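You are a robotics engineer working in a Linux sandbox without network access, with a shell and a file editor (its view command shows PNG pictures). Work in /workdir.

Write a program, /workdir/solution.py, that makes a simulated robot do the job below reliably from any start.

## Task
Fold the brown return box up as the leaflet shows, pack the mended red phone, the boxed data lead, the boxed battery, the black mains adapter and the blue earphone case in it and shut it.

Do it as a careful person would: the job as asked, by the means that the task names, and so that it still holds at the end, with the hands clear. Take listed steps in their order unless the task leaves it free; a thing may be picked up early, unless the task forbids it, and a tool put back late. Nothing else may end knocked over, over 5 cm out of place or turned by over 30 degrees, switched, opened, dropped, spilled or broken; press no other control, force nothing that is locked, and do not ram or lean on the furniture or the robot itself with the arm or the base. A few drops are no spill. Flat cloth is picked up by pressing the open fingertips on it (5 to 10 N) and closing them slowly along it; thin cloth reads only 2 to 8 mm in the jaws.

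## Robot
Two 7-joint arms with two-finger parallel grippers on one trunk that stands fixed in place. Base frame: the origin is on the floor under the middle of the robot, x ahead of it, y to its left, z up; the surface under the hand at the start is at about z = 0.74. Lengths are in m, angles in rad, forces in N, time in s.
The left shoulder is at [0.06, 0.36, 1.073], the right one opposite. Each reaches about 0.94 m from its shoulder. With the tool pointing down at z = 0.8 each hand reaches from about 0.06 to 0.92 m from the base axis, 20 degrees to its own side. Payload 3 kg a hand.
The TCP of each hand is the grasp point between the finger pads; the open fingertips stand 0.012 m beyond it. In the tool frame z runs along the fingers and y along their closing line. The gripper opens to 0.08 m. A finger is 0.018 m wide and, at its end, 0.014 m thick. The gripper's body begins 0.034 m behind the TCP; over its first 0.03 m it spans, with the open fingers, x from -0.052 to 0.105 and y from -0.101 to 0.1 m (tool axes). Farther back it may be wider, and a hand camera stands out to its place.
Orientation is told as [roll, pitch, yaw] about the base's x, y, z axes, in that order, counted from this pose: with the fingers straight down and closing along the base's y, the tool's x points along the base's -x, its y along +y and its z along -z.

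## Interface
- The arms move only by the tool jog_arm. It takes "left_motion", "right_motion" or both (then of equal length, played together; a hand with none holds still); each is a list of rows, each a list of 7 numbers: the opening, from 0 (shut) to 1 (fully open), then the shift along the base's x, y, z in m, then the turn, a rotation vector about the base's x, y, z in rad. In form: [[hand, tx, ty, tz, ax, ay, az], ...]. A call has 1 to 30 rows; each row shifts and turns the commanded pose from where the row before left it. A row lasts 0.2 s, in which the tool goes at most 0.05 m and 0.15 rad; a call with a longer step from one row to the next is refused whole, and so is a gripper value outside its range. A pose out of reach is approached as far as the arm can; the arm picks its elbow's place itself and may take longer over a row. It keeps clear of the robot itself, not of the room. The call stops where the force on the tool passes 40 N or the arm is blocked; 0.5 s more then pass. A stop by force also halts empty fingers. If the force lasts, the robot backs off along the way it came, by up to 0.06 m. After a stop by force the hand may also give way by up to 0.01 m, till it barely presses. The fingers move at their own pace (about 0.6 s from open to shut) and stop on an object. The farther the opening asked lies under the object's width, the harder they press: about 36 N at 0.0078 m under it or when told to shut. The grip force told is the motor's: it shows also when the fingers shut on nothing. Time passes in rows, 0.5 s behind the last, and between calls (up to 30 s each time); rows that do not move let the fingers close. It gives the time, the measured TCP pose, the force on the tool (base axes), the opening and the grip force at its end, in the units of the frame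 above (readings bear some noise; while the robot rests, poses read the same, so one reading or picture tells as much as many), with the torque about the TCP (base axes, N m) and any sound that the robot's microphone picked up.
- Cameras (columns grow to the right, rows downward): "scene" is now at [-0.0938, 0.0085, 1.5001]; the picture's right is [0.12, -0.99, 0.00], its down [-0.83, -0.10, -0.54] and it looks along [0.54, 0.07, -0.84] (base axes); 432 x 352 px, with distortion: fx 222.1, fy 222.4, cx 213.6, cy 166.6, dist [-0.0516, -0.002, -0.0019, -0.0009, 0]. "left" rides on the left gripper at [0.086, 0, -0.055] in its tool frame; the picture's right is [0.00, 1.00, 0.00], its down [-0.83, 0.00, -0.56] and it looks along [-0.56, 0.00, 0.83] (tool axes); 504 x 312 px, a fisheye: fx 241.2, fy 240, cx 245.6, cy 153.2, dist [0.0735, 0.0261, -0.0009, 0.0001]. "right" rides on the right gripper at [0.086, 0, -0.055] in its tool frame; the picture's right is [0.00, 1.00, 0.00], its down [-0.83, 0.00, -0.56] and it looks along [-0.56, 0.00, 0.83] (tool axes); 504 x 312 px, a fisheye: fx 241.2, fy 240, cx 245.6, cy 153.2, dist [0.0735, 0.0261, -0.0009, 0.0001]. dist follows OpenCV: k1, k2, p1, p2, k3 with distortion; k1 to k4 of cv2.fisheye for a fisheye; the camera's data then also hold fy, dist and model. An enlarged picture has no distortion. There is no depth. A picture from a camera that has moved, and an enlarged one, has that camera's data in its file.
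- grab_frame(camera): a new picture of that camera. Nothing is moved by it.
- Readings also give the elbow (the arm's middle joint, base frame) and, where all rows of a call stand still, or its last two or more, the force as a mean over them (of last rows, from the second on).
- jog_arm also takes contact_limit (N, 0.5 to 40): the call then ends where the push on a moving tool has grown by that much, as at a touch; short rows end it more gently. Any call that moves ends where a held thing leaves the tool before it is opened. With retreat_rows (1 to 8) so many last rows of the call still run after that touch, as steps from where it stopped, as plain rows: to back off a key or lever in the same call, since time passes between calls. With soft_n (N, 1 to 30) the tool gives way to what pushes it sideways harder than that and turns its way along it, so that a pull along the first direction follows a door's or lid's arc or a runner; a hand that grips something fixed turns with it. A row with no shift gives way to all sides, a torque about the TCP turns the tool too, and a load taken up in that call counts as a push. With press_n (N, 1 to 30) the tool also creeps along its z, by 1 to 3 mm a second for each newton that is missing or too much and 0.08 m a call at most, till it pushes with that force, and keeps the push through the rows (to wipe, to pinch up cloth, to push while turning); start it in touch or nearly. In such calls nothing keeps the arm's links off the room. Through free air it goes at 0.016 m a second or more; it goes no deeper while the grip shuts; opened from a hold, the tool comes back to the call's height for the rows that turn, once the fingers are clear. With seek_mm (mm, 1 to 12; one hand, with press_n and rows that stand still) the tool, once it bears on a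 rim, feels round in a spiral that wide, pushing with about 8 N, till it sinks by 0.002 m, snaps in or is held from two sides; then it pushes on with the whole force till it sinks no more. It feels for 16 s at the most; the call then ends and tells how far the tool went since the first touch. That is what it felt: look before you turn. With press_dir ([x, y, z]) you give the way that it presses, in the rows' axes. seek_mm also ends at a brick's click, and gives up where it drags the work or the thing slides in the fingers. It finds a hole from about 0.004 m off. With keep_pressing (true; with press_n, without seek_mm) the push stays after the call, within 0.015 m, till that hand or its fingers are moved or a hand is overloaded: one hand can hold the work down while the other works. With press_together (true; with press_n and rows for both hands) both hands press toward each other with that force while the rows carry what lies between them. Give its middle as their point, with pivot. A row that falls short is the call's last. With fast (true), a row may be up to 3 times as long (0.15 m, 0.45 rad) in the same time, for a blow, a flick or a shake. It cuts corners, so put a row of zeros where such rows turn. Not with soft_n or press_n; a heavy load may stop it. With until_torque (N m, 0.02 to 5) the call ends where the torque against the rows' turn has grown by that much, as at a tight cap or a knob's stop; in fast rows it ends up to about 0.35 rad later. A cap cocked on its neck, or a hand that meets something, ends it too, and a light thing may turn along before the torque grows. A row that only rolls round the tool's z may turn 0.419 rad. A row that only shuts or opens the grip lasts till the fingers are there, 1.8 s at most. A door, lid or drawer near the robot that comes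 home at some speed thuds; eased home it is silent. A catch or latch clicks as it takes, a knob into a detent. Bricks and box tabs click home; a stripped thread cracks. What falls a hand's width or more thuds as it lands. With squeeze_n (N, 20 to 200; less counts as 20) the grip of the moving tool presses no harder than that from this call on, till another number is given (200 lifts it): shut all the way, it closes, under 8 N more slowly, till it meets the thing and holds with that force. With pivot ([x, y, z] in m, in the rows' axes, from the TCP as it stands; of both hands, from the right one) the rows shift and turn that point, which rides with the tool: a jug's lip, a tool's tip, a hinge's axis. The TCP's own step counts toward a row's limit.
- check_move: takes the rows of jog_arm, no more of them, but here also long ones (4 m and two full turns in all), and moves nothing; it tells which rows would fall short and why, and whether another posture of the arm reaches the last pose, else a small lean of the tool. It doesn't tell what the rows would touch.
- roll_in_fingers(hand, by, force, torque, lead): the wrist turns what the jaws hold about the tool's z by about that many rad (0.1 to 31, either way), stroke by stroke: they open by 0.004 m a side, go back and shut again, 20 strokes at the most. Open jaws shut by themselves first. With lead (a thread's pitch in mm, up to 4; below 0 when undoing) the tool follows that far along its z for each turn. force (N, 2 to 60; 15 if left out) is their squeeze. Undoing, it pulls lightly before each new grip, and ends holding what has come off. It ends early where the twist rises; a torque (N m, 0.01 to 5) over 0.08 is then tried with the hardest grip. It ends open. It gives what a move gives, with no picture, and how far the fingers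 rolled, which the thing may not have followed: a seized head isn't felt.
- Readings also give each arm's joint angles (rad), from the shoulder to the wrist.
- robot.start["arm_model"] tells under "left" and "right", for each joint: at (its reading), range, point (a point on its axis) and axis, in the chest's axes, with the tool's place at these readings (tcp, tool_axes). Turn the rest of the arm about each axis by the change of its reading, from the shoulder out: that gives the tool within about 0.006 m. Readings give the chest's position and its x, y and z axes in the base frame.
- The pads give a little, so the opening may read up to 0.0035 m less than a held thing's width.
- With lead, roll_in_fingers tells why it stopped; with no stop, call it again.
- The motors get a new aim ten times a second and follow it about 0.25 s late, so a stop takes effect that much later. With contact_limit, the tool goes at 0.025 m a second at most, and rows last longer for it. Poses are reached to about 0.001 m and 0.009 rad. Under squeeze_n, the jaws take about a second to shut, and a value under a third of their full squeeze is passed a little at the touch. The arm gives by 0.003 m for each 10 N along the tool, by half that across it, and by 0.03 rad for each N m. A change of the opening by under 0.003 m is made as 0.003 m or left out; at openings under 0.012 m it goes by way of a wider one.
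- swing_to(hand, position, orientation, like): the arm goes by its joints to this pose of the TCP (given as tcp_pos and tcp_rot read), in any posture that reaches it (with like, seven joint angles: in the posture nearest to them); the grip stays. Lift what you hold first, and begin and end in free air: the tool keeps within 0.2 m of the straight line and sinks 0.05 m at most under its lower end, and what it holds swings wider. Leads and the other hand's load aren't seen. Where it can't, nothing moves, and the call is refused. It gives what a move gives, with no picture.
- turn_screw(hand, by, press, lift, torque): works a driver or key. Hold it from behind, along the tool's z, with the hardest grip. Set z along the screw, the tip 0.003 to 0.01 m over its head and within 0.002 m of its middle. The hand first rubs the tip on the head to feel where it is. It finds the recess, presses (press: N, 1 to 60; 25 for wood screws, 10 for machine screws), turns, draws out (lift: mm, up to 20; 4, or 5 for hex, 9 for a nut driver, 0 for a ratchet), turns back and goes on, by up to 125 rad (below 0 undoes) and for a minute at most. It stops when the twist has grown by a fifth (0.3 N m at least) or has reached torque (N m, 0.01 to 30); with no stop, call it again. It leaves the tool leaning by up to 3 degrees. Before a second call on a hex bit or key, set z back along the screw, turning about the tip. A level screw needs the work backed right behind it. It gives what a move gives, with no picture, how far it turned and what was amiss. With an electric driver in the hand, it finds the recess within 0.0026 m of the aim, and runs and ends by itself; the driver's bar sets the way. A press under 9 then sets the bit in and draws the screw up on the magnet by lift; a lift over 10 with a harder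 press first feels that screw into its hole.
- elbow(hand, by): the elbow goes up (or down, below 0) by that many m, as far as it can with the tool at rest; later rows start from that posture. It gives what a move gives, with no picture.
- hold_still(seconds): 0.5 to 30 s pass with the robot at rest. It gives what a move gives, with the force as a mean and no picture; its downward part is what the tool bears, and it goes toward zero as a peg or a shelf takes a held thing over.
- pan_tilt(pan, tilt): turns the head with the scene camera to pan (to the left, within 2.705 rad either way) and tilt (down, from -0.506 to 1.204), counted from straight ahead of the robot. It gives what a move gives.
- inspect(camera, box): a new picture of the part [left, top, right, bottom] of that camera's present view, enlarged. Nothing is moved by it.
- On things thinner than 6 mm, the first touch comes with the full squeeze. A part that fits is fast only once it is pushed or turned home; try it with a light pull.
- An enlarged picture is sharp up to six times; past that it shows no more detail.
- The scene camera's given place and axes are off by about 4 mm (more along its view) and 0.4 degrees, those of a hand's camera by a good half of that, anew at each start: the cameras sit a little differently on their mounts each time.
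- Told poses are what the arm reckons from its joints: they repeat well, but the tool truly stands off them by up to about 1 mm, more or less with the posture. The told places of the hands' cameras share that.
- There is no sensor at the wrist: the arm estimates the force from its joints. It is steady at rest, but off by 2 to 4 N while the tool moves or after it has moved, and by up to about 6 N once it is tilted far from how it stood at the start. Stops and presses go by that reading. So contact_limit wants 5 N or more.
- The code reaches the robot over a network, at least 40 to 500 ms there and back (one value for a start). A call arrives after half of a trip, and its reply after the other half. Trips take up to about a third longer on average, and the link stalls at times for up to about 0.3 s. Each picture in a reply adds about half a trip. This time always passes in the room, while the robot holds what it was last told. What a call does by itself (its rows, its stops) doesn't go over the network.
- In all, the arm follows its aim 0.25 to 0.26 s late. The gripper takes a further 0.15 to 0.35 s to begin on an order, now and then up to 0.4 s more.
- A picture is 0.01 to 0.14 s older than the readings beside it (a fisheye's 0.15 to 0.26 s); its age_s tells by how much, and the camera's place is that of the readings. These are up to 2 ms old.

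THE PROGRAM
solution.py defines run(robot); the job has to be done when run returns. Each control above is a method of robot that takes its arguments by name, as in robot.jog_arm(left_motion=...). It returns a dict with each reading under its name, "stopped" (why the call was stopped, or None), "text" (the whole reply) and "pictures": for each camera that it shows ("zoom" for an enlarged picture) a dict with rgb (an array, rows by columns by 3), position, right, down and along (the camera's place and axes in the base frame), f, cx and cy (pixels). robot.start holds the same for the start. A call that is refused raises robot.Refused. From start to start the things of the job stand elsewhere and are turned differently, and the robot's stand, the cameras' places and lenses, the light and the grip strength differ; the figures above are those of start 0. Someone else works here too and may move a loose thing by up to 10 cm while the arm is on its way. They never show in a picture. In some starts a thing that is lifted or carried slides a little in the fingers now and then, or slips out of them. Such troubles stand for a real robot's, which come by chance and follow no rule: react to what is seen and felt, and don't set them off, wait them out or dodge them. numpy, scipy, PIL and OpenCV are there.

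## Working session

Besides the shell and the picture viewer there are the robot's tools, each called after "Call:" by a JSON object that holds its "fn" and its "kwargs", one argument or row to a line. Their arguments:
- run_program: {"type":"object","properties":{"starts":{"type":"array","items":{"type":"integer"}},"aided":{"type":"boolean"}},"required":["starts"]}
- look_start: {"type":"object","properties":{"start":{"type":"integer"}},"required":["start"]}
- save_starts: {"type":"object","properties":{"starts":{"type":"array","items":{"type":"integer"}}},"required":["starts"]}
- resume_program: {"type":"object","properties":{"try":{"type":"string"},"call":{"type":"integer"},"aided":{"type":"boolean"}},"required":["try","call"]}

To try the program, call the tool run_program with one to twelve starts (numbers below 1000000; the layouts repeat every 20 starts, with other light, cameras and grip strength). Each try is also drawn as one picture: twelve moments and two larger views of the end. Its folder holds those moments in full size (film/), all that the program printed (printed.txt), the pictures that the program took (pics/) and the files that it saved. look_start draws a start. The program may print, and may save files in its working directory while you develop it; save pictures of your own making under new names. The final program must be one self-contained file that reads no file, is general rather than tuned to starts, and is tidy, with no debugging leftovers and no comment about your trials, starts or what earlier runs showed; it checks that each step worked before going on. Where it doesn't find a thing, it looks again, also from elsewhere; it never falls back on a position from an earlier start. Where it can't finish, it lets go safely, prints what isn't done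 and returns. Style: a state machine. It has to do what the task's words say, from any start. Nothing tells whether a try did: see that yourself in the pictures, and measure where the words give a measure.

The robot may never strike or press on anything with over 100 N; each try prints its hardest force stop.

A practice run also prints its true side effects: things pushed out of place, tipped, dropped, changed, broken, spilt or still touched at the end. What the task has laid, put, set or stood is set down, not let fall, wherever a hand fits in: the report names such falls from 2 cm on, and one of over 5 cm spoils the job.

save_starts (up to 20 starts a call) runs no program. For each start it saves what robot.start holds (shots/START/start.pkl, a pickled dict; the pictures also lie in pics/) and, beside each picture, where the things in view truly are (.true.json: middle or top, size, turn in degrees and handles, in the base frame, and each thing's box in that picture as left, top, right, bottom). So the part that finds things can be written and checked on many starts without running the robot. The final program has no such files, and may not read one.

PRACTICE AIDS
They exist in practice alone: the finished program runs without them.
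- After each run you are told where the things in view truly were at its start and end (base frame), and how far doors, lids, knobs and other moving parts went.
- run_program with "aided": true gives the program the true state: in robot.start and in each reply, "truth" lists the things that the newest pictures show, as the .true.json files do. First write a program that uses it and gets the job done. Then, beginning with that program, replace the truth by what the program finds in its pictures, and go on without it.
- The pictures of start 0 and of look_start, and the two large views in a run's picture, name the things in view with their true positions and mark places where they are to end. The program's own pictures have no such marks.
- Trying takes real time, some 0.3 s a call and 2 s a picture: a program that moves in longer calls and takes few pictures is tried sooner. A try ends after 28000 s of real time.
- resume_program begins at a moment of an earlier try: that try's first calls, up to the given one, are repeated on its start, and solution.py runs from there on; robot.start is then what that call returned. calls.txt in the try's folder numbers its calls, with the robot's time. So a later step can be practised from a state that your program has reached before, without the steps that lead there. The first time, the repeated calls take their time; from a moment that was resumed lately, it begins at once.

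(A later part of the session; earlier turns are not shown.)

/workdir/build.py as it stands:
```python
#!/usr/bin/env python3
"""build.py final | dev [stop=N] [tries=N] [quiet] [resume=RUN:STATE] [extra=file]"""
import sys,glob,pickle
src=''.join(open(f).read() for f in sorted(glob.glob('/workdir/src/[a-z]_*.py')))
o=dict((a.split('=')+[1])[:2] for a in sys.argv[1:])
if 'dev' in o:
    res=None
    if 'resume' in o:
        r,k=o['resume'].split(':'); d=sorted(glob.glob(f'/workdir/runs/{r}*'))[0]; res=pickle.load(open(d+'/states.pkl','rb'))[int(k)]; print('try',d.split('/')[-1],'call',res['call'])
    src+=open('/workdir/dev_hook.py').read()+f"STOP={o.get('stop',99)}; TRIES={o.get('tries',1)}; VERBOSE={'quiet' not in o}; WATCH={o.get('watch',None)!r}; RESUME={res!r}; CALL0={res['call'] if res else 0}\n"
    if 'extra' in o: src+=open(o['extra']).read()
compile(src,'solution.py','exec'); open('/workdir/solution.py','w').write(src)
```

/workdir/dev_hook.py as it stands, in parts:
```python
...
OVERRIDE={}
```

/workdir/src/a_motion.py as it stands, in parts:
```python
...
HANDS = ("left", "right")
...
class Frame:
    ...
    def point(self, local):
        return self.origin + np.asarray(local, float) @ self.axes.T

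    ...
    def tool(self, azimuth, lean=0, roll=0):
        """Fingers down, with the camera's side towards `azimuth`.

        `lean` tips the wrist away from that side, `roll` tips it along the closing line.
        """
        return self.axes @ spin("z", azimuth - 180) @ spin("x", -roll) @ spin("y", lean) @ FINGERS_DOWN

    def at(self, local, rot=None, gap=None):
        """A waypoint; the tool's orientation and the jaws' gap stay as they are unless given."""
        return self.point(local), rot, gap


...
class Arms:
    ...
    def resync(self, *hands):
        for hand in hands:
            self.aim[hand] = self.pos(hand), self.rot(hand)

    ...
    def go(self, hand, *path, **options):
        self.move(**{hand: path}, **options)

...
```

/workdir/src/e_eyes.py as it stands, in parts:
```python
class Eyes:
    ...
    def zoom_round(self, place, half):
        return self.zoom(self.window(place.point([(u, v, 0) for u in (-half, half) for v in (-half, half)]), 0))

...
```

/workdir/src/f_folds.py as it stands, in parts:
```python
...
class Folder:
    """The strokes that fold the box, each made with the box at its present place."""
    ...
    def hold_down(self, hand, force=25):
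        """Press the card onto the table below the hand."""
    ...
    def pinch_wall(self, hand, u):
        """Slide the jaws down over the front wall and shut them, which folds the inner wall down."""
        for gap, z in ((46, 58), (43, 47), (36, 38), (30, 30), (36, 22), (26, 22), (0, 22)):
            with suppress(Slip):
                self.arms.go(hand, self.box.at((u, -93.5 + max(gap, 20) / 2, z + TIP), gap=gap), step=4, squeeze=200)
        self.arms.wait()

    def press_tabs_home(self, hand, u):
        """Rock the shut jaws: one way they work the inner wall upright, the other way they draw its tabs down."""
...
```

```bash
cd /workdir; cat dev_hook.py; cat tr.sh; cat sm.py; cat dv.py; cat py; cat mont.py; ls runs | tail -20
```

```text
# ======== dev
import pickle, re, base64, zlib, sys, time
np.set_printoptions(precision=1, suppress=True, linewidth=200)
TN={'red phone':'mended red phone','data lead':'boxed data lead','battery':'boxed battery','mains adapter':'black mains adapter','earphone case':'blue earphone case'}
def tname(n): return 'brown return box '+n.replace('near','left').replace('far','right').replace('wing','lid wing').replace('flap','lid flap')
class Spy:
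    def __init__(s,robot):
        s.r=robot; s.start=robot.start; s.Refused=robot.Refused; s.n=CALL0; s.T={}; s.fresh={}; s.log=[]; s.tag=''; s.trace=open('trace.txt','w'); s.job=None
        s.take(robot.start)
    def take(s,r):
        if r.get('truth'):
            s.fresh={t['name']:t for t in r['truth']}; s.T.update(s.fresh)
    def __getattr__(s,name):
        f=getattr(s.r,name)
        def call(**k):
            s.n+=1; r=f(**k); s.take(r)
            b=s.job and s.job.box
            for c,p in r['pictures'].items():
                s.log.append((s.n,s.tag,k.get('camera'),p,dict(s.T),list(s.fresh),b and (b.x,b.y,b.yaw,dict(b.angles)),{c:m.copy() for c,m in s.job.eyes.mounts.items()}))
            if 'left_tcp_pos' in r:
                fr=b or BASE; t=f"{s.n} {s.tag[:14]} {name[:4]} t={r['clock']}"
                for h in HANDS:
                    if h+'_motion' in k or name!='jog_arm': t+=f" {h[0]}{fr.local(np.array(r[h+'_tcp_pos'])*1000-UP*740)} F{np.array(r[h+'_force'])@fr.axes} w{r[h+'_width']*1000:.1f}"
                extra=[l[:160] for l in r['text'].split('\n') if not re.match(r'(left_|right_|chest|head|clock|taken|stops so|\w+ joints allow)',l) and 'times; it has' not in l]
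                print(re.sub(r' +',' ',t),*extra,file=s.trace,flush=True)
                if WATCH and name=='jog_arm' and b and s.tag.startswith(WATCH):
                    s.job.eyes.zoom_round(b,170); t=s.box(); e=b.local(t.origin)
                    print('      ',*[f"{''.join(w[0] for w in k[17:].split())}={x['now']}" for k,x in s.fresh.items() if 'now' in x],f'box {e[0]:.1f} {e[1]:.1f} {t.yaw-b.yaw:.1f}',file=s.trace,flush=True)
            return r
        return call
    def box(s):
        t=s.T.get('brown return box')
        if not t: return None
        yaw=t['yaw']; c=np.array(t['centre'][:2])*1000
        for k in ('lid flap','lid','back wall'):
            x=s.fresh.get('brown return box '+k)
            if x and 'brown return box' in s.fresh and x['pivot'][2]<0.745:
                d=np.array(x['pivot'][:2])*1000-c; yaw=np.degrees(np.arctan2(-d[0],d[1])); break
        return Frame(*c,yaw)
def say(*a):
    print(*a,file=SPY.trace,flush=True)
    if VERBOSE: print(*a)
_look=Job.look
def look(job,*creases,**k):
    _look(job,*creases,**k); t=SPY.box(); b=job.box
    if t:
        e=t.local(b.origin); A={n:(b.angles[n],SPY.fresh[tname(n)]['now']) for n in PANELS if tname(n) in SPY.fresh}
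        say(f"  look@{SPY.n} ({b.x:.0f},{b.y:.0f},{b.yaw:.1f}) err {e[0]:.1f} {e[1]:.1f} {b.yaw-t.yaw:.1f} q={LAST['q']:.2f}",*[f"{''.join(w[0] for w in n.replace('near','l').replace('far','r').split())}={a:.0f}/{x:.0f}" for n,(a,x) in A.items() if n in creases or abs(a-x)>5])
    else: say(f"  look@{SPY.n} ({b.x:.0f},{b.y:.0f},{b.yaw:.1f}) q={LAST['q']:.2f}",*[f"{n}={b.angles[n]:.0f}" for n in creases])
Job.look=look
LAST={}
_fit=fit_box
def fit_box(*a,**k):
    b,q=_fit(*a,**k); LAST['q']=q; print(f'    fit {b.x:.1f} {b.y:.1f} {b.yaw:.1f} q={q:.2f}',file=SPY.trace); return b,q
_fg=find_good
def find_good(view,good,*a,**k):
    f=_fg(view,good,*a,**k); n=[k for k,g in GOODS.items() if g is good][0]; t=SPY.T.get(TN[n])
    print(f'    good@{SPY.n} {n} {view.camera}',f and (f.origin[:2],round(float(f.yaw))),t and (np.array(t['centre'])*1000,t['yaw'],t['tilt']),file=SPY.trace)
    return f
def pack_state(job):
    d={k:v for k,v in vars(job).items() if k not in('arms','eyes','last_look','load')}
    def plain(v):
        if isinstance(v,Box): return ('Box',float(v.x),float(v.y),float(v.yaw),{k:float(a) for k,a in v.angles.items()})
        if isinstance(v,Frame): return ('Frame',float(v.x),float(v.y),float(v.yaw))
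        if isinstance(v,dict): return {k:plain(x) for k,x in v.items()}
        if isinstance(v,np.generic): return v.item()
        return v
    return dict(job={k:plain(v) for k,v in d.items()},mounts={c:m.tolist() for c,m in job.eyes.mounts.items()},
                aim={h:(p.tolist(),r.tolist()) for h,(p,r) in job.arms.aim.items()},gap={h:float(g) for h,g in job.arms.gap.items()})
def run(robot):
    global SPY
    if 'left_tcp_pos' not in robot.start: robot.start.update({k:v for k,v in robot.hold_still(seconds=0.5).items() if k!='pictures'}); globals()['CALL0']+=1
    SPY=robot=Spy(robot); job=SPY.job=Job(robot); state=setbacks=0; saved={}; t0=time.time()
    if RESUME:
        state=RESUME['state']
        def un(v):
            if isinstance(v,tuple) and v and v[0] in('Box','Frame'): return globals()[v[0]](*v[1:])
            if isinstance(v,dict): return {k:un(x) for k,x in v.items()}
            return v
        for k,v in RESUME['job'].items(): setattr(job,k,un(v))
        job.eyes.mounts={c:np.array(m) for c,m in RESUME['mounts'].items()}
        job.arms.aim={h:(np.array(p),np.array(r)) for h,(p,r) in RESUME['aim'].items()}; job.arms.gap=RESUME['gap']
        if job.box and state not in OVERRIDE: job.look()
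    try:
        while state<min(len(STATES),STOP) and setbacks<TRIES:
            name,action,*arguments=STATES[state]; SPY.tag=name
            if not setbacks: saved[state]=dict(pack_state(job),state=state,call=SPY.n); say(f'{state} {name} @{SPY.n}')
            try:
                if setbacks: job.recover()
                if state in OVERRIDE: OVERRIDE[state](job,robot)
                else: action(job,*arguments)
                state,setbacks=state+1,0
            except (Setback,robot.Refused) as e:
                t=f'!! {state} {name} @{SPY.n}: {str(e)[:150]}'; print(t); print(t,file=SPY.trace); setbacks+=1
                if setbacks>=TRIES:
                    print('   q',*[job.arms.reading[h+'_joint angles'] for h in HANDS])
                    if job.box: job.eyes.zoom(job.eyes.window(job.box.corners())); print('  ',{''.join(w[0] for w in k[17:].split()):t['now'] for k,t in SPY.fresh.items() if abs(t.get('now',0))>1})
        saved[state+100*bool(setbacks)]=dict(pack_state(job),state=state,call=SPY.n)
        print(f'end state {state}/{len(STATES)} calls {SPY.n} clock {job.arms.reading["clock"]} real {time.time()-t0:.0f}')
    finally:
        pickle.dump(saved,open('states.pkl','wb')); pickle.dump(SPY.log,open('log.pkl','wb'))
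OVERRIDE={}
#!/bin/bash
# tr.sh RUN FROM TO
awk -v a=$2 -v b=$3 '/^[0-9]+ .* (jog_|hold|swin) t=/{n=$1} n>=a && n<=b' /workdir/runs/$1*/trace.txt | grep -v "hold t=\|^    fit" | sed -E 's/^([0-9]+) .* (jog_|swin) t=[0-9.]+/\1/;s/stopped in row [0-9]+ \((left|right) hand\): //;s/the held thing left the tool.*measured one/SLIP/;s/\(the readings.*//;s/\[ /[/g;s/ \]/]/g' | cut -c1-${4:-130}
#!/usr/bin/env python3
"""sm.py RUN : looks per state in short"""
import sys,glob,re,pickle
for d in sorted(sum((glob.glob(f'/workdir/runs/{a}*') for a in sys.argv[1:]),[])):
    out=[]
    for l in open(d+'/trace.txt'):
        m=re.match(r'(\d+) [a-z ]+ @(\d+)$',l)
        if m: out.append(f'[{m[1]}@{m[2]}]')
        elif l.startswith('!!'): out.append('!!')
        else:
            m=re.match(r'  look@\d+ \S+ (?:err (\S+) (\S+) (\S+) )?q=(\S+)(.*)',l)
            if m:
                bad=m[1] and (abs(float(m[1]))>1.5 or abs(float(m[2]))>2 or abs(float(m[3]))>0.6)
                t=(f'e{m[1]},{m[2]},{m[3]}' if bad else '')+(f' q{m[4]}' if float(m[4])<0.8 else '')+m[5]
                if t.strip(): out.append(t.strip())
    print(d.split('/')[-1],*out)
import glob,pickle,sys,time
exec(''.join(open(f).read() for f in sorted(glob.glob('/workdir/src/[a-g]_*.py'))))
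from vis import montage
np.set_printoptions(precision=1,suppress=True,linewidth=200)
TN={'red phone':'mended red phone','data lead':'boxed data lead','battery':'boxed battery','mains adapter':'black mains adapter','earphone case':'blue earphone case'}
def tname(n): return 'brown return box '+n.replace('near','left').replace('far','right').replace('wing','lid wing').replace('flap','lid flap')
class Shot: pass
def load(run):
    d=sorted(glob.glob(f'/workdir/runs/{run}*'))[0]; out={}
    for n,tag,cam,p,T,fresh,b,m in pickle.load(open(d+'/log.pkl','rb')):
        s=Shot(); s.n,s.tag,s.T,s.fresh,s.mounts=n,tag,T,fresh,m; s.view=View(cam,p,m[cam]); s.box=b and Box(*b); out[n]=s
    return out
def draw(view,box,scale=2):
    im=cv2.resize(view.picture['rgb'],None,fx=scale,fy=scale,interpolation=cv2.INTER_CUBIC)
    for name,(rot,shift) in box.placements().items():
        for x,y in view.project(PANELS[name].points@rot.T+shift): cv2.circle(im,(int((x+.5)*scale),int((y+.5)*scale)),1,(0,255,255),-1)
    return im
#!/bin/bash
cd /workdir; (echo "from dv import *"; cat) > /workdir/_t.py; python3 /workdir/_t.py "$@"
import sys,glob,re
from vis import montage
run=sys.argv[1]; n=int(sys.argv[2]); cols=int(sys.argv[3]) if len(sys.argv)>3 else 3
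p=sorted(glob.glob(f'runs/{run}*/pics/*.png'),key=lambda x:int(x.split('/')[-1].split('_')[0]))[-n:]
montage(p,'v/m.png',cols)
057_start0
058_start0
059_start0
060_start0
061_start0
062_start0
063_start0
064_start0
065_start0
066_start0
067_start0
068_start12
068_start18
068_start7
068_start9
069_start12
069_start18
069_start7
069_start9
070_start9
```

```bash
cd /workdir; ./tr.sh 070 211 300 150; echo ------; ./tr.sh 069_start9 225 275 150
```

```text
216 l[-21.3 77.8 140.6] F[1.7 1.1 0.8] w0.0 r[62.1 -242.9 141.6] F[-1.1 1.7 0.5] w1.0
       lbe=89.0 bw=-0.0 rbe=88.5 iw=-0.0 ls=74.1 wt=0.1 rfe=89.1 rs=73.9 fw=0.0 box -1.1 0.5 -0.2
218 l[-21. 78.1 111.3] F[1.5 1.4 1.6] w0.0 r[62.7 -243.3 82.3] F[-1.6 2.3 1.4] w0.0
       lbe=89.0 iw=-0.0 bw=-0.0 rbe=88.5 wt=0.1 ls=74.1 fw=0.0 rfe=89.1 box -1.1 0.5 -0.2
221 l[-20.8 77.5 22.7] F[2.1 -0.8 -0.3] w0.0
       bw=-0.0 lbe=89.0 rbe=88.5 iw=-0.0 ls=74.1 wt=0.1 fw=0.0 rs=73.9 rfe=89.1 box -1.1 0.5 -0.2
223 l[-20.9 77.7 16.8] F[-0.7 -1.1 8.7] w0.0
       bw=0.0 lbe=89.0 rbe=88.5 iw=-0.0 ls=74.1 wt=0.1 fw=0.0 rs=73.9 rfe=89.1 box -1.1 0.5 -0.2
225 l[-20.9 77.8 15.7] F[-1.5 -2. 18.1] w0.0
       bw=0.0 lbe=89.0 rbe=88.5 iw=-0.0 ls=74.1 wt=0.1 fw=0.0 rs=73.9 rfe=89.1 box -1.1 0.5 -0.2
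227 l[-20.9 77.8 15.5] F[-2.4 -2.2 21.8] w0.0
       bw=0.0 lbe=89.0 rbe=88.5 iw=-0.0 ls=74.1 wt=0.1 fw=0.0 rs=73.9 rfe=89.1 box -1.1 0.5 -0.2
229 r[62. -242.7 19.2] F[-1.1 1.3 0.3] w0.0
       bw=0.0 lbe=89.0 iw=-0.0 wt=0.1 rbe=88.5 ls=74.1 fw=0.0 rfe=89.1 box -1.1 0.5 -0.2
231 r[62.1 -243.5 14.] F[-3.7 -1.7 6.] w0.0
       bw=0.0 lbe=89.0 iw=-0.0 wt=0.1 rbe=88.5 ls=74.1 fw=0.0 rfe=89.1 box -0.1 0.5 0.5
233 r[62.1 -242.5 17.3] F[-0.2 1.6 0.7] w0.0
       bw=0.0 lbe=89.0 iw=-0.0 wt=0.1 rbe=88.5 ls=74.1 fw=0.0 rfe=89.1 box -0.1 0.5 0.5
235 r[62.2 -241.4 14.9] F[-1.9 2.3 -0.4] w0.0
       bw=0.0 lbe=89.0 iw=-0.0 wt=0.1 rbe=88.5 ls=74.1 fw=0.0 rfe=89.1 box -0.1 0.5 0.5
237 r[62.4 -238.9 14.] F[-2. 2.1 0.3] w0.0
       bw=0.0 lbe=89.0 iw=-0.0 wt=0.1 rbe=88.5 ls=74.1 fw=0.0 rfe=89.1 box -0.1 0.5 0.5
239 r[62.3 -235.4 14.9] F[-0.6 1.4 -0.7] w0.0
       bw=0.0 lbe=89.0 iw=-0.0 wt=0.1 rbe=88.5 ls=74.1 fw=0.0 rfe=89.1 box -0.1 0.5 0.5
241 r[61.7 -234.9 15.1] F[-1.6 2.3 -1.8] w0.0
       bw=0.0 lbe=89.0 iw=-0.0 wt=0.1 rbe=88.5 ls=74.1 fw=0.0 rfe=89.1 box -0.1 0.5 0.5
243 r[62.5 -234. 15.] F[-2. -2.3 0.7] w0.0
       bw=0.0 lbe=89.0 iw=-0.0 wt=0.0 rbe=88.5 ls=74.1 fw=0.0 rfe=89.1 box -0.1 0.5 0.5
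245 r[62.6 -233.6 15.1] F[-4.9 -5.8 2.5] w0.0
       bw=0.0 lbe=89.0 iw=-0.0 wt=0.0 rbe=88.5 ls=74.1 fw=0.0 rfe=89.1 box -0.1 0.5 0.5
247 r[62.9 -233.6 22.3] F[-0.8 -0.9 -1.4] w0.0
       bw=0.0 lbe=89.0 iw=1.1 wt=1.3 rbe=88.5 ls=74.1 fw=2.1 rfe=89.1 box -0.1 0.5 -0.2
249 r[62.9 -231.7 34.5] F[-0.7 -2.1 -0.3] w0.0
       bw=0.0 lbe=89.0 iw=3.4 wt=3.7 rbe=88.5 ls=74.1 fw=5.0 rfe=89.1 rs=73.9 box -0.1 1.5 -0.2
251 r[63. -227.3 51.2] F[-0.8 -2.9 0.] w0.0
       bw=0.0 lbe=89.0 iw=6.4 wt=7.0 rbe=88.5 ls=74.1 fw=9.5 rfe=89.1 rs=73.9 box -0.1 1.5 -0.2
253 r[63.1 -219.5 70.4] F[-1.4 -2. -0.3] w0.0
       bw=0.7 lbe=89.0 iw=9.6 wt=10.5 rbe=88.5 ls=74.1 fw=13.9 rfe=89.1 rs=73.9 box -0.1 1.5 -0.2
255 r[62.6 -197.5 99.7] F[-1.3 0.7 -0.5] w0.0
       bw=0.0 lbe=89.0 iw=-0.8 rbe=88.5 wt=-1.3 ls=74.1 rfe=89.1 fw=5.7 rs=73.9 box -0.1 1.5 -0.2
257 r[62.7 -237.1 100.2] F[-2.1 1.2 0.] w0.0
       bw=0.0 lbe=89.0 rbe=88.5 iw=-0.8 ls=74.1 wt=-1.3 rs=73.9 fw=5.7 l=-0.0 box -0.1 1.5 0.2
259 r[62. -242.9 18.9] F[-0.9 1.3 1.6] w0.0
       bw=0.0 lbe=89.0 iw=-0.8 wt=-1.3 rbe=88.5 ls=74.1 fw=5.7 rfe=89.1 box -0.1 1.5 -0.2
261 r[62.3 -243.1 13.8] F[-2.7 -1.2 8.7] w0.0
       bw=0.0 lbe=89.0 iw=-0.8 wt=-1.3 rbe=88.5 ls=74.1 fw=5.7 rfe=89.1 box -0.1 1.5 -0.2
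263 r[61.5 -242.9 17.2] F[-1.7 1.8 0.1] w0.0
       bw=0.0 lbe=89.0 iw=-0.8 wt=-1.3 rbe=88.5 ls=74.1 fw=5.7 rfe=89.1 box -0.1 1.5 -0.2
265 r[61.7 -241. 14.5] F[-0.4 1.2 -0.2] w0.0
       bw=0.0 lbe=89.0 iw=-0.8 wt=-1.2 rbe=88.5 ls=74.1 fw=5.7 rfe=89.1 box -0.1 1.5 -0.2
267 r[61.7 -238.5 14.5] F[-1.3 1.7 -0.8] w0.0
       bw=0.0 lbe=89.0 iw=-0.8 wt=-1.2 rbe=88.5 ls=74.1 fw=5.7 rfe=89.1 box -0.1 1.5 -0.2
269 r[61.5 -236.2 14.6] F[-1.7 0.7 0.9] w0.0
       bw=0.0 lbe=89.0 iw=-0.8 wt=-1.2 rbe=88.5 ls=74.1 fw=5.7 rfe=89.1 box -0.1 1.5 -0.2
271 r[62.2 -234.2 14.] F[-2. 0.6 0.5] w0.0
       bw=0.0 lbe=89.0 iw=-0.8 wt=-1.2 rbe=88.5 ls=74.1 fw=5.7 rfe=89.1 box -0.1 1.5 -0.2
273 r[62.3 -233.3 14.] F[-2.3 0. -0.4] w0.0
       bw=0.0 lbe=89.0 iw=-0.8 wt=-1.2 rbe=88.5 ls=74.1 fw=5.7 rfe=89.1 box -0.1 1.5 -0.2
275 r[62.3 -232.9 14.4] F[-0.9 -3.3 0.1] w0.0
       bw=0.0 iw=-0.8 lbe=89.0 wt=-1.2 rbe=88.5 ls=74.1 fw=5.9 rfe=89.1 box -0.1 1.5 -0.2
277 r[62.3 -232.5 17.3] F[-0.4 -1.8 1.1] w0.0
       bw=0.0 iw=-0.8 lbe=89.0 wt=-1.2 rbe=88.5 ls=74.1 fw=7.2 rfe=89.1 box -0.1 1.5 -0.2
279 r[62.4 -231.7 20.9] F[-0.2 -1. -1.1] w0.0
       bw=0.0 iw=-0.8 lbe=89.0 wt=-1.0 rbe=88.5 ls=74.1 fw=8.6 rfe=89.1 box -0.1 1.5 -0.2
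281 r[62.6 -230.8 25.4] F[-1.9 -2.8 -0.2] w0.0
       bw=0.0 iw=-0.5 lbe=89.0 wt=-0.4 rbe=88.5 ls=74.1 fw=10.1 rfe=89.1 rs=73.9 box -0.1 1.5 -0.2
283 r[62.4 -229.5 31.2] F[-0.5 -3.3 0.9] w0.0
       bw=0.0 iw=0.4 lbe=89.0 wt=0.7 rbe=88.5 ls=74.1 fw=11.7 rfe=89.1 rs=73.9 box -0.1 1.5 -0.2
285 r[62.7 -226.7 41.1] F[-1.2 -4.5 -0.3] w0.0
       bw=0.0 iw=2.3 lbe=89.0 wt=2.7 rbe=88.5 fw=14.4 ls=74.1 rfe=89.1 rs=73.9 box -0.1 1.5 -0.2
287 r[62.3 -150.4 102.3] F[-1.7 -1.6 1.1] w0.0
       bw=0.0 iw=15.3 lbe=89.0 wt=54.5 rfe=89.1 fw=28.9 rbe=88.5 ls=74.1 rs=73.9 box 0.9 1.5 0.5
289 r[62.2 -108.2 115.8] F[-1.3 -0.6 1.2] w41.3
       bw=0.0 iw=10.8 lbe=89.0 wt=53.2 rfe=89.1 fw=69.5 rbe=88.5 ls=74.1 rs=73.9 box 0.9 2.5 0.5
291 r[62.3 -82.8 109.] F[-1.4 1. 2.9] w46.3
       bw=0.0 iw=10.3 wt=50.6 lbe=89.0 rfe=98.5 fw=86.9 rbe=88.5 ls=74.3 rs=74.1 box 0.9 2.5 0.5
293 r[62.6 -70.9 94.3] F[-2.7 4.5 10.2] w46.8
       bw=0.0 rfe=111.5 iw=16.9 wt=54.6 lbe=89.0 fw=91.7 rs=76.8 rbe=88.5 ls=77.0 box 0.9 2.5 0.5
295 l[-0.8 99.9 81.] F[0. 1.1 0.6] w0.0
       rfe=111.7 iw=17.6 wt=57.2 bw=0.0 fw=90.8 lbe=89.0 rbe=88.5 rs=77.5 ls=77.7 box 0.9 1.5 0.5
297 l[-6.8 89.9 49.1] F[3.1 0.8 0.1] w0.0
       bw=0.0 rfe=111.6 iw=17.8 wt=57.9 lbe=89.0 fw=90.4 rbe=88.5 rs=77.7 ls=77.8 box 0.9 1.5 0.5
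299 l[1.5 89.7 43.3] F[3. -0.6 1.2] w0.0
       bw=0.0 rfe=111.6 iw=17.8 wt=58.6 fw=90.2 rbe=88.5 lbe=89.6 rs=77.9 ls=79.8 box 0.9 1.5 0.5
------
225 r[62. -234.8 14.8] F[-1.7 1.8 0.1] w0.0
226 r[62.6 -234.5 14.8] F[0.1 -1.2 -0.1] w0.0
227 r[62.6 -234.2 14.6] F[-1. -4.9 2.4] w0.0
228 r[62.8 -233.7 22.3] F[-0.8 -4.5 -1.2] w0.0
229 r[62.6 -232.3 34.4] F[-0.5 -1.4 -1.7] w0.0
230 r[62.9 -227.7 50.7] F[-1.7 -2.2 -2.] w0.0
231 r[62.8 -219.8 70.4] F[-0.3 -2.7 -1.2] w0.0
232 r[63. -198.8 100.2] F[-2. -1.2 0.3] w0.0
233 r[62.3 -238.1 99.2] F[-2. 1.9 -0.5] w0.0
234 r[62.3 -241.7 18.7] F[-1.7 1.8 1.] w0.0
235 r[62.1 -242.3 14.] F[-3.2 0. 7.4] w0.0
236 r[61.9 -242.9 17.] F[-0.5 1.8 0.3] w0.0
237 r[62.4 -240.1 14.7] F[-1.1 1.4 -0.5] w0.0
238 r[62.2 -237.9 14.] F[-2. 1.4 1.3] w0.0
239 r[62.4 -235.5 14.8] F[-2. 0.7 -0.8] w0.0
240 r[62.1 -233.5 14.5] F[-1.9 1.1 0.3] w0.0
241 r[62.3 -233.2 14.5] F[-0.1 -1. 0.3] w0.0
242 r[62.6 -232.8 14.1] F[-1.7 -5.8 0.4] w0.0
243 r[62.5 -232.3 16.4] F[-0. -3.2 0.6] w0.0
244 r[62.6 -231.7 19.7] F[-0.4 -3.4 0.3] w0.0
245 r[62.7 -230.6 24.9] F[-2.3 -3.7 0.4] w0.0
246 r[62.8 -229.2 31.1] F[-0.2 -4.8 0.1] w0.0
247 r[62.9 -226.6 41.2] F[-1.8 -4. -1.3] w0.0
248 r[62.5 -150.1 102.4] F[-1.6 -1.9 1.6] w0.0
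249 r[62.4 -107.7 115.9] F[-3.1 0.5 2.5] w42.3
250 r[62.8 -82. 109.] F[0.3 0.6 3.] w46.2
251 r[62.7 -70.2 93.4] F[-2.3 3.1 7.1] w46.6
252 l[-1.1 99.2 80.3] F[1.6 1. 0.3] w0.0
253 l[-6.4 89.9 48.2] F[0.7 0.5 -0.3] w0.0
254 l[1.4 89.9 42.5] F[0.9 0.6 2.8] w0.0
255 l[6.7 89.3 39.6] F[1.1 -0.5 4.6] w0.0
256 l[11.9 89.1 37.2] F[2.3 -1.5 7.3] w0.0
257 l[-1.2 89.1 63.5] F[1.8 1.4 -0.7] w0.0
258 l[5.5 89.6 48.9] F[0.8 1.5 2.3] w0.0
259 l[-2.5 89.7 42.9] F[-1.3 2.3 3.4] w0.0
260 l[-9.1 89.7 39.8] F[-0.8 1.2 4.5] w0.0
261 l[-12.6 89.8 37.7] F[-0.3 1.3 5.9] w0.0
262 l[0.3 89.3 63.7] F[0.3 0.9 -1.3] w0.0
263 l[-11.2 99.9 150.2] F[-0.3 1.7 0.4] w0.0
264 r[63.2 -70.6 76.4] F[-3.9 -2. 8.3] w45.8
265 r[63.2 -71.2 68.9] F[-3.4 1.4 14.2] w42.6
266 r[63.5 -74.3 57.7] F[-1. 3.2 8.7] w35.7
267 r[63.5 -76.8 48.8] F[-2.5 3.3 7.9] w30.2
268 r[63.3 -75.3 38.2] F[-3. 4. 4.3] w36.4
269 r[63. -81.4 36.8] F[-1.5 2.6 0.1] w27.0
270 r[62.7 -83.7 36.1] F[-1.6 1. 3.4] w9.0
272 l[-21.6 77.8 110.3] F[1.7 2.2 1.1] w0.0
273 l[-20.9 77.5 22.9] F[0.2 1.6 1.1] w0.0
274 l[-21. 77.8 17.] F[-2. 0.7 10.] w0.0
275 l[-21. 77.7 16.5] F[-1.6 0.3 14.8] w0.0
```

```bash
cd /workdir; ./tr.sh 070 300 380 150; echo ------; ./tr.sh 069_start9 276 300 150
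```

```text
301 l[7.8 89.5 39.5] F[2.8 0.8 5.1] w0.0
       bw=0.0 rfe=111.6 iw=17.8 wt=59.1 rbe=88.5 fw=90.0 lbe=89.7 rs=78.0 ls=86.1 box 0.9 1.5 0.5
303 l[12.7 89.9 37.3] F[2.3 0.4 4.] w0.0
       bw=0.0 rfe=111.6 iw=17.8 wt=59.6 rbe=88.5 fw=89.8 lbe=89.7 rs=78.1 ls=90.5 box 0.9 1.5 0.5
305 l[-1.3 90.1 63.8] F[2.9 1.2 0.6] w0.0
       rfe=111.7 iw=17.8 wt=60.2 bw=0.0 fw=89.7 lbe=89.1 rbe=88.5 rs=78.3 ls=87.8 box 0.9 1.5 0.5
307 l[5.4 89.7 48.9] F[1.4 -1.4 3.] w0.0
       bw=0.0 rfe=111.6 iw=17.7 wt=60.7 rbe=88.5 fw=89.4 lbe=89.1 rs=78.4 ls=87.5 box 0.9 1.5 0.5
309 l[-2.3 90.1 43.4] F[0.3 0.2 5.2] w0.0
       bw=0.0 rfe=106.9 iw=17.7 wt=62.4 lbe=89.1 fw=88.8 rbe=89.0 rs=80.6 ls=87.0 box 0.9 1.5 0.5
311 l[-9.9 89.8 39.8] F[0.9 1.1 7.3] w0.0
       bw=0.0 rfe=89.5 iw=17.5 wt=63.0 lbe=89.1 fw=88.6 rbe=88.8 rs=87.6 ls=86.9 box 0.9 1.5 0.5
313 l[-13.1 89.8 37.9] F[0.3 2.2 7.7] w0.0
       bw=0.0 rfe=89.6 iw=17.4 wt=63.2 lbe=89.1 fw=88.5 rbe=88.8 rs=90.8 ls=86.8 box 0.9 1.5 0.5
315 l[0.2 90.2 64.] F[-0.4 2.3 1.5] w0.0
       rfe=89.5 iw=17.0 wt=63.9 bw=0.0 fw=88.5 lbe=89.1 rbe=88.1 rs=87.0 ls=86.8 box 0.9 1.5 0.5
317 l[-11.4 100.1 150.7] F[2.2 1.6 2.9] w0.0
       rfe=89.9 iw=15.5 wt=66.1 fw=87.9 rs=86.6 lbe=89.1 rbe=88.1 bw=-0.0 lfe=90.2 box 0.9 1.5 0.5
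319 r[62.6 -71. 74.6] F[-0.6 0.8 3.9] w46.3
       rfe=91.9 wt=80.4 iw=17.7 fw=88.5 rs=87.8 lbe=89.1 lfe=92.2 rbe=88.1 bw=-0.0 box 0.9 1.5 0.5
321 r[62.7 -72.1 64.2] F[-2.7 2.4 5.3] w43.5
       rfe=90.5 wt=90.6 iw=23.2 fw=88.2 rs=89.1 lbe=89.1 lfe=90.5 rbe=88.1 bw=-0.0 box 0.9 1.5 0.5
323 r[62.9 -75.3 56.5] F[-3. 2.7 6.8] w36.5
       rfe=90.1 wt=97.2 iw=30.7 fw=88.7 rs=90.0 lbe=89.0 lfe=90.0 bw=0.0 rbe=88.1 box 0.9 1.5 0.5
325 r[63.1 -78.5 48.] F[-2. 3.3 6.9] w30.0
       rfe=89.8 iw=48.1 wt=97.1 fw=88.8 rs=90.0 lbe=89.0 lfe=89.7 bw=0.0 rbe=88.0 box 0.9 1.5 0.5
327 r[63. -76.1 38.8] F[-0.2 3.6 3.9] w36.3
       rfe=89.5 iw=50.0 fw=88.7 wt=96.8 rs=90.0 lbe=89.0 lfe=89.5 bw=0.0 rbe=88.0 box 0.9 1.5 0.5
329 r[62.5 -82.4 36.6] F[-0.5 1.7 0.6] w25.3
       rfe=89.6 iw=61.7 fw=89.0 wt=96.6 rs=90.0 lbe=88.9 lfe=89.6 bw=0.0 rbe=88.0 box 0.9 -0.5 0.5
331 r[62.9 -85. 38.3] F[-1. 2.3 3.] w20.3
       rfe=89.6 iw=74.1 fw=89.1 wt=89.7 rs=89.2 lbe=88.8 lfe=89.6 bw=0.5 rbe=88.0 box 0.8 -1.5 -0.2
334 l[-20.7 77.9 111.1] F[0.3 -0.2 0.6] w0.0
       rfe=89.6 iw=77.4 fw=89.2 wt=87.3 rs=89.0 lbe=88.8 bw=0.5 rbe=88.0 ls=89.0 box 0.9 -0.5 -0.2
336 l[-20.7 78. 22.8] F[2.1 0.5 1.1] w0.0
       rfe=89.8 bw=0.4 iw=79.0 fw=89.3 lbe=88.8 wt=86.0 rs=88.9 rbe=88.0 ls=88.9 box 0.9 -0.5 -0.2
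338 l[-20.8 77.6 17.] F[-1.1 1.4 9.3] w0.0
       rfe=90.5 bw=0.4 iw=86.0 fw=89.8 lbe=88.8 wt=80.8 rs=88.7 rbe=88.0 ls=88.7 box 0.9 -0.5 -0.2
340 l[-20.8 77.6 16.5] F[-2.2 0.8 13.7] w0.0
       rfe=90.5 bw=0.4 iw=86.9 fw=89.8 lbe=88.8 wt=80.2 rs=88.6 rbe=88.0 ls=88.6 box 0.9 -0.5 -0.2
342 l[-20.9 77.7 16.5] F[0.4 -1.1 14.1] w0.0
       rfe=90.5 bw=0.4 iw=87.4 fw=89.8 lbe=88.8 wt=79.9 rs=88.6 rbe=88.0 ls=88.6 box 0.9 -0.5 -0.2
344 r[63.1 -86.8 37.5] F[2.7 2.9 1.2] w15.0
       rfe=89.5 bw=0.1 iw=94.8 fw=89.2 lbe=88.8 wt=75.8 rs=88.4 rbe=88.0 ls=88.4 box 0.9 -0.5 -0.2
346 r[62.8 -88.3 37.4] F[0.8 4.1 0.7] w12.7
       rfe=89.6 bw=0.0 iw=101.8 fw=89.4 lbe=88.8 wt=71.9 rs=88.3 rbe=88.0 ls=88.3 box 0.9 -0.5 -0.2
348 r[62.3 -89.8 37.3] F[2.1 6. -1.4] w11.6
       rfe=89.8 bw=0.0 iw=109.4 fw=89.9 lbe=88.8 wt=69.3 rs=88.3 rbe=88.0 ls=88.3 box 0.9 -0.5 -0.2
350 r[62.2 -89.9 37.1] F[-0.6 2.7 0.1] w9.4
       rfe=89.6 bw=0.1 iw=100.4 fw=89.7 lbe=88.8 wt=79.9 rs=88.7 rbe=88.0 ls=88.7 box 0.9 -0.5 -0.2
352 r[62.1 -89.1 38.1] F[-2.7 4.7 1.6] w9.5 heard: click, click
       rfe=90.0 bw=0.4 iw=99.9 fw=90.4 lbe=88.8 wt=80.5 rs=88.8 rbe=88.0 ls=88.8 box 0.9 -0.5 -0.2
354 r[62.2 -88.8 38.1] F[-4.4 0.1 4.3] w10.4
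       rfe=90.0 bw=0.4 iw=99.1 fw=90.4 lbe=88.8 wt=81.3 rs=88.9 rbe=88.0 ls=88.9 box 0.9 -0.5 -0.2
356 r[62.1 -88.8 38.4] F[-0.8 0.1 -1.1] w40.3
       rfe=89.6 bw=0.0 iw=98.4 fw=89.6 lbe=88.8 wt=80.8 rs=88.9 rbe=88.0 ls=88.9 box 0.9 -0.5 -0.2
358 l[-87.1 309.7 270.] F[2.8 -0. 1.] w0.0 r[-59.5 -692.7 273.4] F[-1. 2.6 0.2] w40.3
       llw=0.0 lf=0.0 l=0.0 lbe=88.8 bw=-0.0 box -0.1 -0.5 -0.2
  look@360 (508,251,0.1) err 1.3 -0.3 0.1 q=0.93
------
276 l[-21. 77.7 16.5] F[-1.5 0.4 14.9] w0.0
277 r[60.5 -86.2 36.1] F[-0.5 12.6 1.5] w9.2
278 r[60.1 -87.1 36.4] F[-2. 12.8 -0.7] w9.9
279 r[59.9 -87.6 36.3] F[-2.1 9.4 0.9] w11.1
280 r[60.4 -87.1 36.6] F[-3.7 5.4 -0.4] w9.0
281 r[61. -86.7 37.5] F[-3. 6.3 -0.2] w9.2
282 r[61.3 -86.3 37.7] F[-6. 0.9 2.1] w10.1
283 r[61.3 -87. 36.2] F[-0.3 10.2 0.6] w9.2
284 r[60.8 -87.6 36.1] F[-0.7 13.4 -0.3] w9.9
285 r[60.3 -88.1 36.2] F[-2.6 11.5 1.1] w11.1
286 r[60.5 -87.6 36.5] F[-3.5 5.1 -0.1] w9.0
287 r[61.2 -86.8 37.4] F[-5.1 5.1 2.] w9.1
288 r[61.7 -86.4 37.] F[-6. 2.5 3.5] w10.2
289 r[61.4 -86.9 36.2] F[-1.3 8.2 -0.1] w9.2
290 r[61.4 -87.1 36.] F[-1.6 12.3 1.4] w9.9
291 r[60.8 -87.8 36.2] F[-2.6 11.9 0.2] w11.1
292 r[60.7 -87.6 36.5] F[-4.5 4.5 1.] w9.0
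293 r[61.4 -87.2 37.1] F[-5.7 3.9 1.7] w9.2
294 r[62.1 -86.3 37.4] F[-3.3 1.5 2.4] w10.2
295 r[62.8 -88. 36.5] F[-2.2 3.8 2.5] w40.3
!! 7 roll the front wall over @296: the tabs didn't click home
297 l[-22.7 77. 81.7] F[1.1 1.1 0.6] w0.0
298 r[62.9 -87.6 36.5] F[-2.4 3.2 3.1] w60.5
300 r[62.4 -87.2 105.1] F[-1.4 0.9 0.1] w60.3
```

```bash
cd /workdir; cat > x1.py <<'E'
def _o(job,robot):
    arms,box,u=job.arms,job.box,62
    arms.resync(*HANDS); arms.gap={'left':0,'right':46}
    arms.aim['right']=(box.point((62,-70,91)),box.tool(180,10))
    folder=Folder(arms,box)
    holder=box.at((-20, 78, 110), box.tool(180, 0, 12), 0)
    arms.go('left',(None,None,None))
    job.eyes.zoom_round(box,130)
    folder.pinch_wall("right", u)
    job.eyes.zoom_round(box,130)
    arms.go("left", holder)
    folder.hold_down("left", 15)
    folder.press_tabs_home("right", u)
OVERRIDE[7]=_o
E
./build.py dev resume=069_start9:7 watch=roll stop=8 extra=x1.py; sed -n 260,266p runs/069_start9/calls.txt | cut -c1-200
```

```text
try 069_start9 call 211
260 450.2 s jog_arm
261 451.3 s jog_arm
262 452.9 s jog_arm
263 456.8 s jog_arm
264 458.4 s jog_arm
265 459.7 s jog_arm
266 460.9 s jog_arm
```

Call:
{"fn": "resume_program", "kwargs": {
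  "try": "069_start9",
  "call": 263,
  "aided": true
}}

```text
start 9: the program ran to its end; ended at 512 s after 69 calls; force stops 0; side effects: return box is still touched; return box inner is still touched; return box roll is still touched; picture: runs/071_start9/film.png
truly, at the start (base frame, m): brown return box middle [0.426, 0.219, 0.741], turned -9.0 degrees; mended red phone middle [0.326, -0.093, 0.752], turned -90.0 degrees; brown return box inside top [0.427, 0.22, 0.743], turned -9.0 degrees; boxed data lead middle [0.401, -0.075, 0.752], turned -90.0 degrees; boxed battery middle [0.475, -0.113, 0.752], turned -90.0 degrees; black mains adapter middle [0.546, -0.069, 0.754], turned -90.0 degrees; blue earphone case middle [0.596, -0.131, 0.753], turned -90.0 degrees; box leaflet middle [0.774, 0.215, 0.873], turned -86.0 degrees; white charging lead middle [0.567, -0.21, 0.742]; black charging lead middle [0.567, -0.334, 0.742]; wide plug middle [0.667, -0.236, 0.744], turned -90.0 degrees; brown return box right back ear middle [0.586, 0.311, 0.741], turned to 0.0 degrees (shut 90.0, open 0.0); round pin plug middle [0.67, -0.308, 0.744], turned -90.0 degrees; brown return box right side middle [0.567, 0.195, 0.741], turned to 0.0 degrees (shut 90.0, open 0.0); small flat plug middle [0.666, -0.184, 0.744], turned -90.0 degrees; wide plug middle [0.667, -0.36, 0.744], turned -90.0 degrees
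truly, at the end (base frame, m): brown return box middle [0.506, 0.255, 0.741], turned 0.0 degrees; mended red phone middle [0.326, -0.093, 0.752], turned -90.0 degrees; brown return box inside top [0.506, 0.256, 0.743], turned 0.0 degrees; boxed data lead middle [0.401, -0.075, 0.752], turned -90.0 degrees; boxed battery middle [0.475, -0.113, 0.752], turned -90.0 degrees; black mains adapter middle [0.546, -0.069, 0.754], turned -90.0 degrees; blue earphone case middle [0.596, -0.131, 0.753], turned -90.0 degrees; brown return box right front ear middle [0.589, 0.166, 0.773], turned to 89.5 degrees (shut 90.0, open 0.0); brown return box back wall middle [0.506, 0.377, 0.741], turned to 0.0 degrees (shut 90.0, open 0.0); brown return box front wall middle [0.506, 0.162, 0.772], turned to 89.1 degrees (shut 90.0, open 0.0); brown return box inner wall middle [0.506, 0.178, 0.778], turned to 105.7 degrees (shut 90.0, open 0.0); brown return box wall top middle [0.506, 0.165, 0.805], turned to 55.1 degrees (shut 90.0, open 0.0); brown return box left back ear middle [0.423, 0.344, 0.773], turned to 88.7 degrees (shut 90.0, open 0.0); brown return box right side middle [0.619, 0.254, 0.772], turned to 87.7 degrees (shut 90.0, open 0.0); brown return box right back ear middle [0.59, 0.344, 0.773], turned to 87.8 degrees (shut 90.0, open 0.0); brown return box left side middle [0.393, 0.255, 0.772], turned to 87.7 degrees (shut 90.0, open 0.0)
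truly, parts that move: brown return box right back ear turns from 90 (shut) to 0 (open) degrees: 0 at the start, 0 to 88.5 on the way, 87.8 at the end; brown return box right side turns from 90 (shut) to 0 (open) degrees: 0 at the start, 0 to 91.3 on the way, 87.7 at the end; brown return box left lid wing turns from 90 (shut) to 0 (open) degrees: 0 at the start, 0 to 0 on the way, 0 at the end; brown return box lid flap turns from 90 (shut) to 0 (open) degrees: 0 at the start, 0 to 0 on the way, 0 at the end; brown return box lid turns from 90 (shut) to 0 (open) degrees: 0 at the start, 0 to 0 on the way, -0 at the end; brown return box left back ear turns from 90 (shut) to 0 (open) degrees: 89 at the start, 88.7 to 89.6 on the way, 88.7 at the end; brown return box back wall turns from 90 (shut) to 0 (open) degrees: -0 at the start, -0.1 to 0.7 on the way, 0 at the end; brown return box inner wall turns from 90 (shut) to 0 (open) degrees: -0 at the start, -0.7 to 119.9 on the way, 105.7 at the end
7 roll the front wall over @211
end state 8/18 calls 280 clock 511.7 real 162
```

```bash
cd /workdir; ./tr.sh 071 211 380 150; python3 mont.py 071 34 6; ls runs/071*/pics | head -50
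```

```text
212 l[-11.2 99.4 150.3] F[-0.1 1.3 0.4] w0.0
       rfe=94.8 iw=13.6 wt=64.3 fw=90.6 rs=86.2 lbe=89.1 rbe=87.9 bw=0.0 lfe=98.3 box -0.3 2.4 -0.2
217 r[63.2 -72. 72.2] F[-1.4 2.6 8.4] w46.3
       rfe=94.9 wt=58.0 iw=45.8 fw=90.7 rs=85.8 lbe=89.1 rbe=87.9 bw=0.0 lfe=96.8 box -0.3 2.4 -0.2
219 r[63.5 -73.6 61.1] F[-2.1 1.6 8.3] w43.4
       rfe=94.3 wt=59.5 iw=62.5 fw=90.6 rs=85.7 lbe=89.1 lfe=94.3 rbe=87.9 bw=0.0 box 0.7 2.4 0.5
221 r[63.4 -76.3 51.4] F[0.3 5. 8.] w36.7
       rfe=89.8 iw=78.3 wt=61.4 fw=88.3 rs=86.2 lbe=89.1 lfe=89.8 rbe=87.9 bw=-0.0 box 0.7 2.4 0.5
223 r[63.3 -79.4 42.9] F[-0.8 4.3 5.5] w30.0
       rfe=89.4 iw=89.9 fw=88.6 wt=62.0 rs=86.7 lbe=89.0 lfe=89.4 rbe=87.9 bw=-0.0 box 0.7 0.4 0.5
225 r[63.6 -77.4 36.] F[-0.8 2.2 8.7] w36.3
       rfe=90.5 iw=88.8 fw=89.2 wt=61.9 rs=87.0 lbe=89.0 lfe=90.5 rbe=87.9 bw=-0.0 box 0.7 0.4 0.5
227 r[63.6 -80.9 35.8] F[-0.3 3.5 2.2] w26.2 SLIP
       rfe=89.5 iw=95.9 fw=88.8 wt=62.8 rs=87.3 lbe=89.0 lfe=89.5 bw=-0.1 rbe=87.9 box 0.7 0.4 0.5
229 r[62.2 -84.4 35.] F[-0. -0.6 3.7] w9.1
       rfe=89.7 iw=113.1 fw=90.1 wt=66.8 rs=88.2 lbe=88.7 lfe=89.7 rbe=87.8 bw=-0.0 box -1.3 4.4 0.5
233 l[-21. 76.9 110.5] F[-0.1 0.6 1.1] w0.0
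       rfe=89.7 iw=113.5 fw=90.1 wt=66.4 lbe=88.7 rs=88.2 bw=-0.0 rbe=87.8 ls=88.2 box -1.3 4.4 0.5
235 l[-20.2 77.1 22.4] F[-0.1 -0.1 2.5] w0.0
       rfe=89.7 bw=-0.0 iw=113.6 fw=90.1 lbe=88.7 wt=66.3 rs=88.2 rbe=87.8 ls=88.2 box -1.3 4.4 0.5
237 l[-20.1 77.4 16.8] F[-1.2 0. 10.2] w0.0
       rfe=89.7 bw=0.0 iw=113.9 fw=90.1 lbe=88.7 wt=66.0 rs=88.2 rbe=87.8 ls=88.2 box -1.3 4.4 0.5
239 l[-20.1 77.3 16.3] F[-2.6 -0.3 15.6] w0.0
       rfe=89.7 bw=0.0 iw=113.9 fw=90.1 lbe=88.7 wt=66.0 rs=88.2 rbe=87.8 ls=88.2 box -1.3 4.4 0.5
241 l[-20.2 77.3 16.1] F[-3. -0.1 16.3] w0.0
       rfe=89.7 bw=0.0 iw=114.0 fw=90.1 wt=65.9 lbe=88.7 rs=88.2 rbe=87.8 ls=88.2 box -1.3 4.4 0.5
243 r[60.4 -85.9 35.3] F[0.4 12.8 0.1] w9.2
       rfe=89.8 bw=0.0 iw=115.3 fw=90.2 wt=64.5 lbe=88.7 rs=88.1 rbe=87.8 ls=88.1 box -2.3 3.4 -0.8
245 r[60.2 -86.3 35.2] F[1.1 16.6 1.3] w10.1
       rfe=89.8 bw=0.0 iw=117.1 fw=90.3 lbe=88.7 wt=62.6 rs=88.1 rbe=87.8 ls=88.1 box -2.3 3.4 -0.8
247 r[60.3 -86.7 35.2] F[0.1 14.2 0.6] w11.1
       rfe=89.9 bw=0.0 iw=118.5 fw=90.3 lbe=88.7 wt=61.1 rs=88.1 rbe=87.8 ls=88.1 box -2.3 2.4 -0.8
249 r[60.1 -86.6 36.] F[-4.5 5.2 4.1] w9.0
       rfe=89.9 bw=0.0 iw=117.3 fw=90.3 wt=62.4 lbe=88.7 rs=88.1 rbe=87.8 ls=88.1 box -2.3 2.4 -0.8
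251 r[60.2 -86.6 36.1] F[-4.8 4.9 4.2] w9.4
       rfe=89.9 bw=0.0 iw=116.6 fw=90.4 wt=63.1 lbe=88.7 rs=88.1 rbe=87.8 ls=88.1 box -2.3 2.4 -0.8
253 r[60.4 -86.3 36.] F[-5.3 0.3 4.7] w10.4
       rfe=90.0 bw=0.0 iw=115.9 fw=90.4 wt=63.9 lbe=88.7 rs=88.1 rbe=87.8 ls=88.1 box -1.3 3.4 -0.2
255 r[60.5 -86.3 36.1] F[0. 10.7 3.5] w9.2
       rfe=89.9 bw=0.0 iw=119.7 fw=90.4 wt=59.9 lbe=88.7 rs=88.1 rbe=87.8 ls=88.1 box -1.3 3.4 -0.2
257 r[60.3 -86.7 35.9] F[-0.6 13.9 -0.3] w9.9
       rfe=89.9 bw=0.0 iw=119.8 fw=90.4 wt=59.7 lbe=88.7 rs=88.1 rbe=87.8 ls=88.1 box -1.3 2.4 -0.2
259 r[60.3 -87. 35.7] F[0.4 12.8 0.7] w11.1
       rfe=89.9 bw=0.0 iw=119.9 fw=90.4 lbe=88.7 wt=59.6 rs=88.1 rbe=87.8 ls=88.1 box -1.3 2.4 -0.2
261 r[60.2 -86.8 36.2] F[-2.3 3.4 4.5] w9.0
       rfe=90.0 bw=0.0 iw=118.2 fw=90.4 wt=61.4 lbe=88.7 rs=88.1 rbe=87.8 ls=88.1 box -1.3 2.4 -0.2
263 r[60.3 -86.8 36.2] F[-4.4 4.5 5.3] w9.2
       rfe=89.9 bw=0.0 iw=117.5 fw=90.4 wt=62.2 lbe=88.7 rs=88.1 rbe=87.8 ls=88.1 box -1.3 2.4 -0.2
265 r[60.5 -86.5 36.1] F[-6.8 -0.8 6.8] w10.4
       rfe=90.0 bw=0.0 iw=116.4 fw=90.4 wt=63.4 lbe=88.7 rs=88.1 rbe=87.8 ls=88.1 box -1.3 2.4 -0.2
267 r[60.5 -86.5 36.1] F[-0.8 10.4 3.7] w9.2
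       rfe=89.9 bw=0.0 iw=119.6 fw=90.4 wt=59.9 lbe=88.7 rs=88.0 rbe=87.8 ls=88.0 box -1.3 2.4 -0.2
269 r[60.5 -86.7 35.9] F[0.5 14.1 0.2] w10.1
       rfe=89.9 bw=0.0 iw=119.8 fw=90.4 wt=59.7 lbe=88.7 rs=88.0 rbe=87.8 ls=88.0 box -1.3 2.4 -0.2
271 r[60.4 -87. 35.7] F[-1.8 12.7 1.4] w11.1
       rfe=89.9 bw=0.0 iw=119.9 fw=90.4 lbe=88.7 wt=59.7 rs=88.0 rbe=87.8 ls=88.0 box -1.3 2.4 -0.2
273 r[60.4 -86.7 36.1] F[-3.7 3.9 4.5] w9.0
       rfe=89.9 bw=0.0 iw=118.0 fw=90.4 wt=61.7 lbe=88.7 rs=88.0 rbe=87.8 ls=88.0 box -1.3 2.4 -0.2
275 r[60.5 -86.8 36.2] F[-4.4 2.2 3.7] w9.2
       rfe=90.0 bw=0.0 iw=117.2 fw=90.4 wt=62.5 lbe=88.7 rs=88.0 rbe=87.8 ls=88.0 box -1.3 2.4 -0.2
277 r[60.8 -86.4 35.9] F[-7.8 -1.9 8.] w10.4
       rfe=90.0 bw=0.0 iw=116.0 fw=90.4 wt=63.8 lbe=88.7 rs=88.1 rbe=87.8 ls=88.1 box -1.3 2.4 -0.2
279 r[60.8 -85.9 36.4] F[-1. 2.4 2.] w40.0
       rfe=89.5 bw=0.0 fw=89.1 iw=105.7 wt=55.1 lbe=88.7 rs=87.7 rbe=87.8 ls=87.7 box -1.3 3.4 -0.2
310_scene.json
310_scene.png
311_zoom.json
311_zoom.png
312_zoom.json
312_zoom.png
314_zoom.json
314_zoom.png
316_zoom.json
316_zoom.png
318_zoom.json
318_zoom.png
320_zoom.json
320_zoom.png
322_zoom.json
322_zoom.png
324_zoom.json
324_zoom.png
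326_zoom.json
326_zoom.png
328_zoom.json
328_zoom.png
330_zoom.json
330_zoom.png
332_zoom.json
332_zoom.png
334_zoom.json
334_zoom.png
336_zoom.json
336_zoom.png
338_zoom.json
338_zoom.png
340_zoom.json
340_zoom.png
343_zoom.json
343_zoom.png
345_zoom.json
345_zoom.png
347_zoom.json
347_zoom.png
349_zoom.json
349_zoom.png
351_zoom.json
351_zoom.png
353_zoom.json
353_zoom.png
355_zoom.json
355_zoom.png
357_zoom.json
357_zoom.png
```

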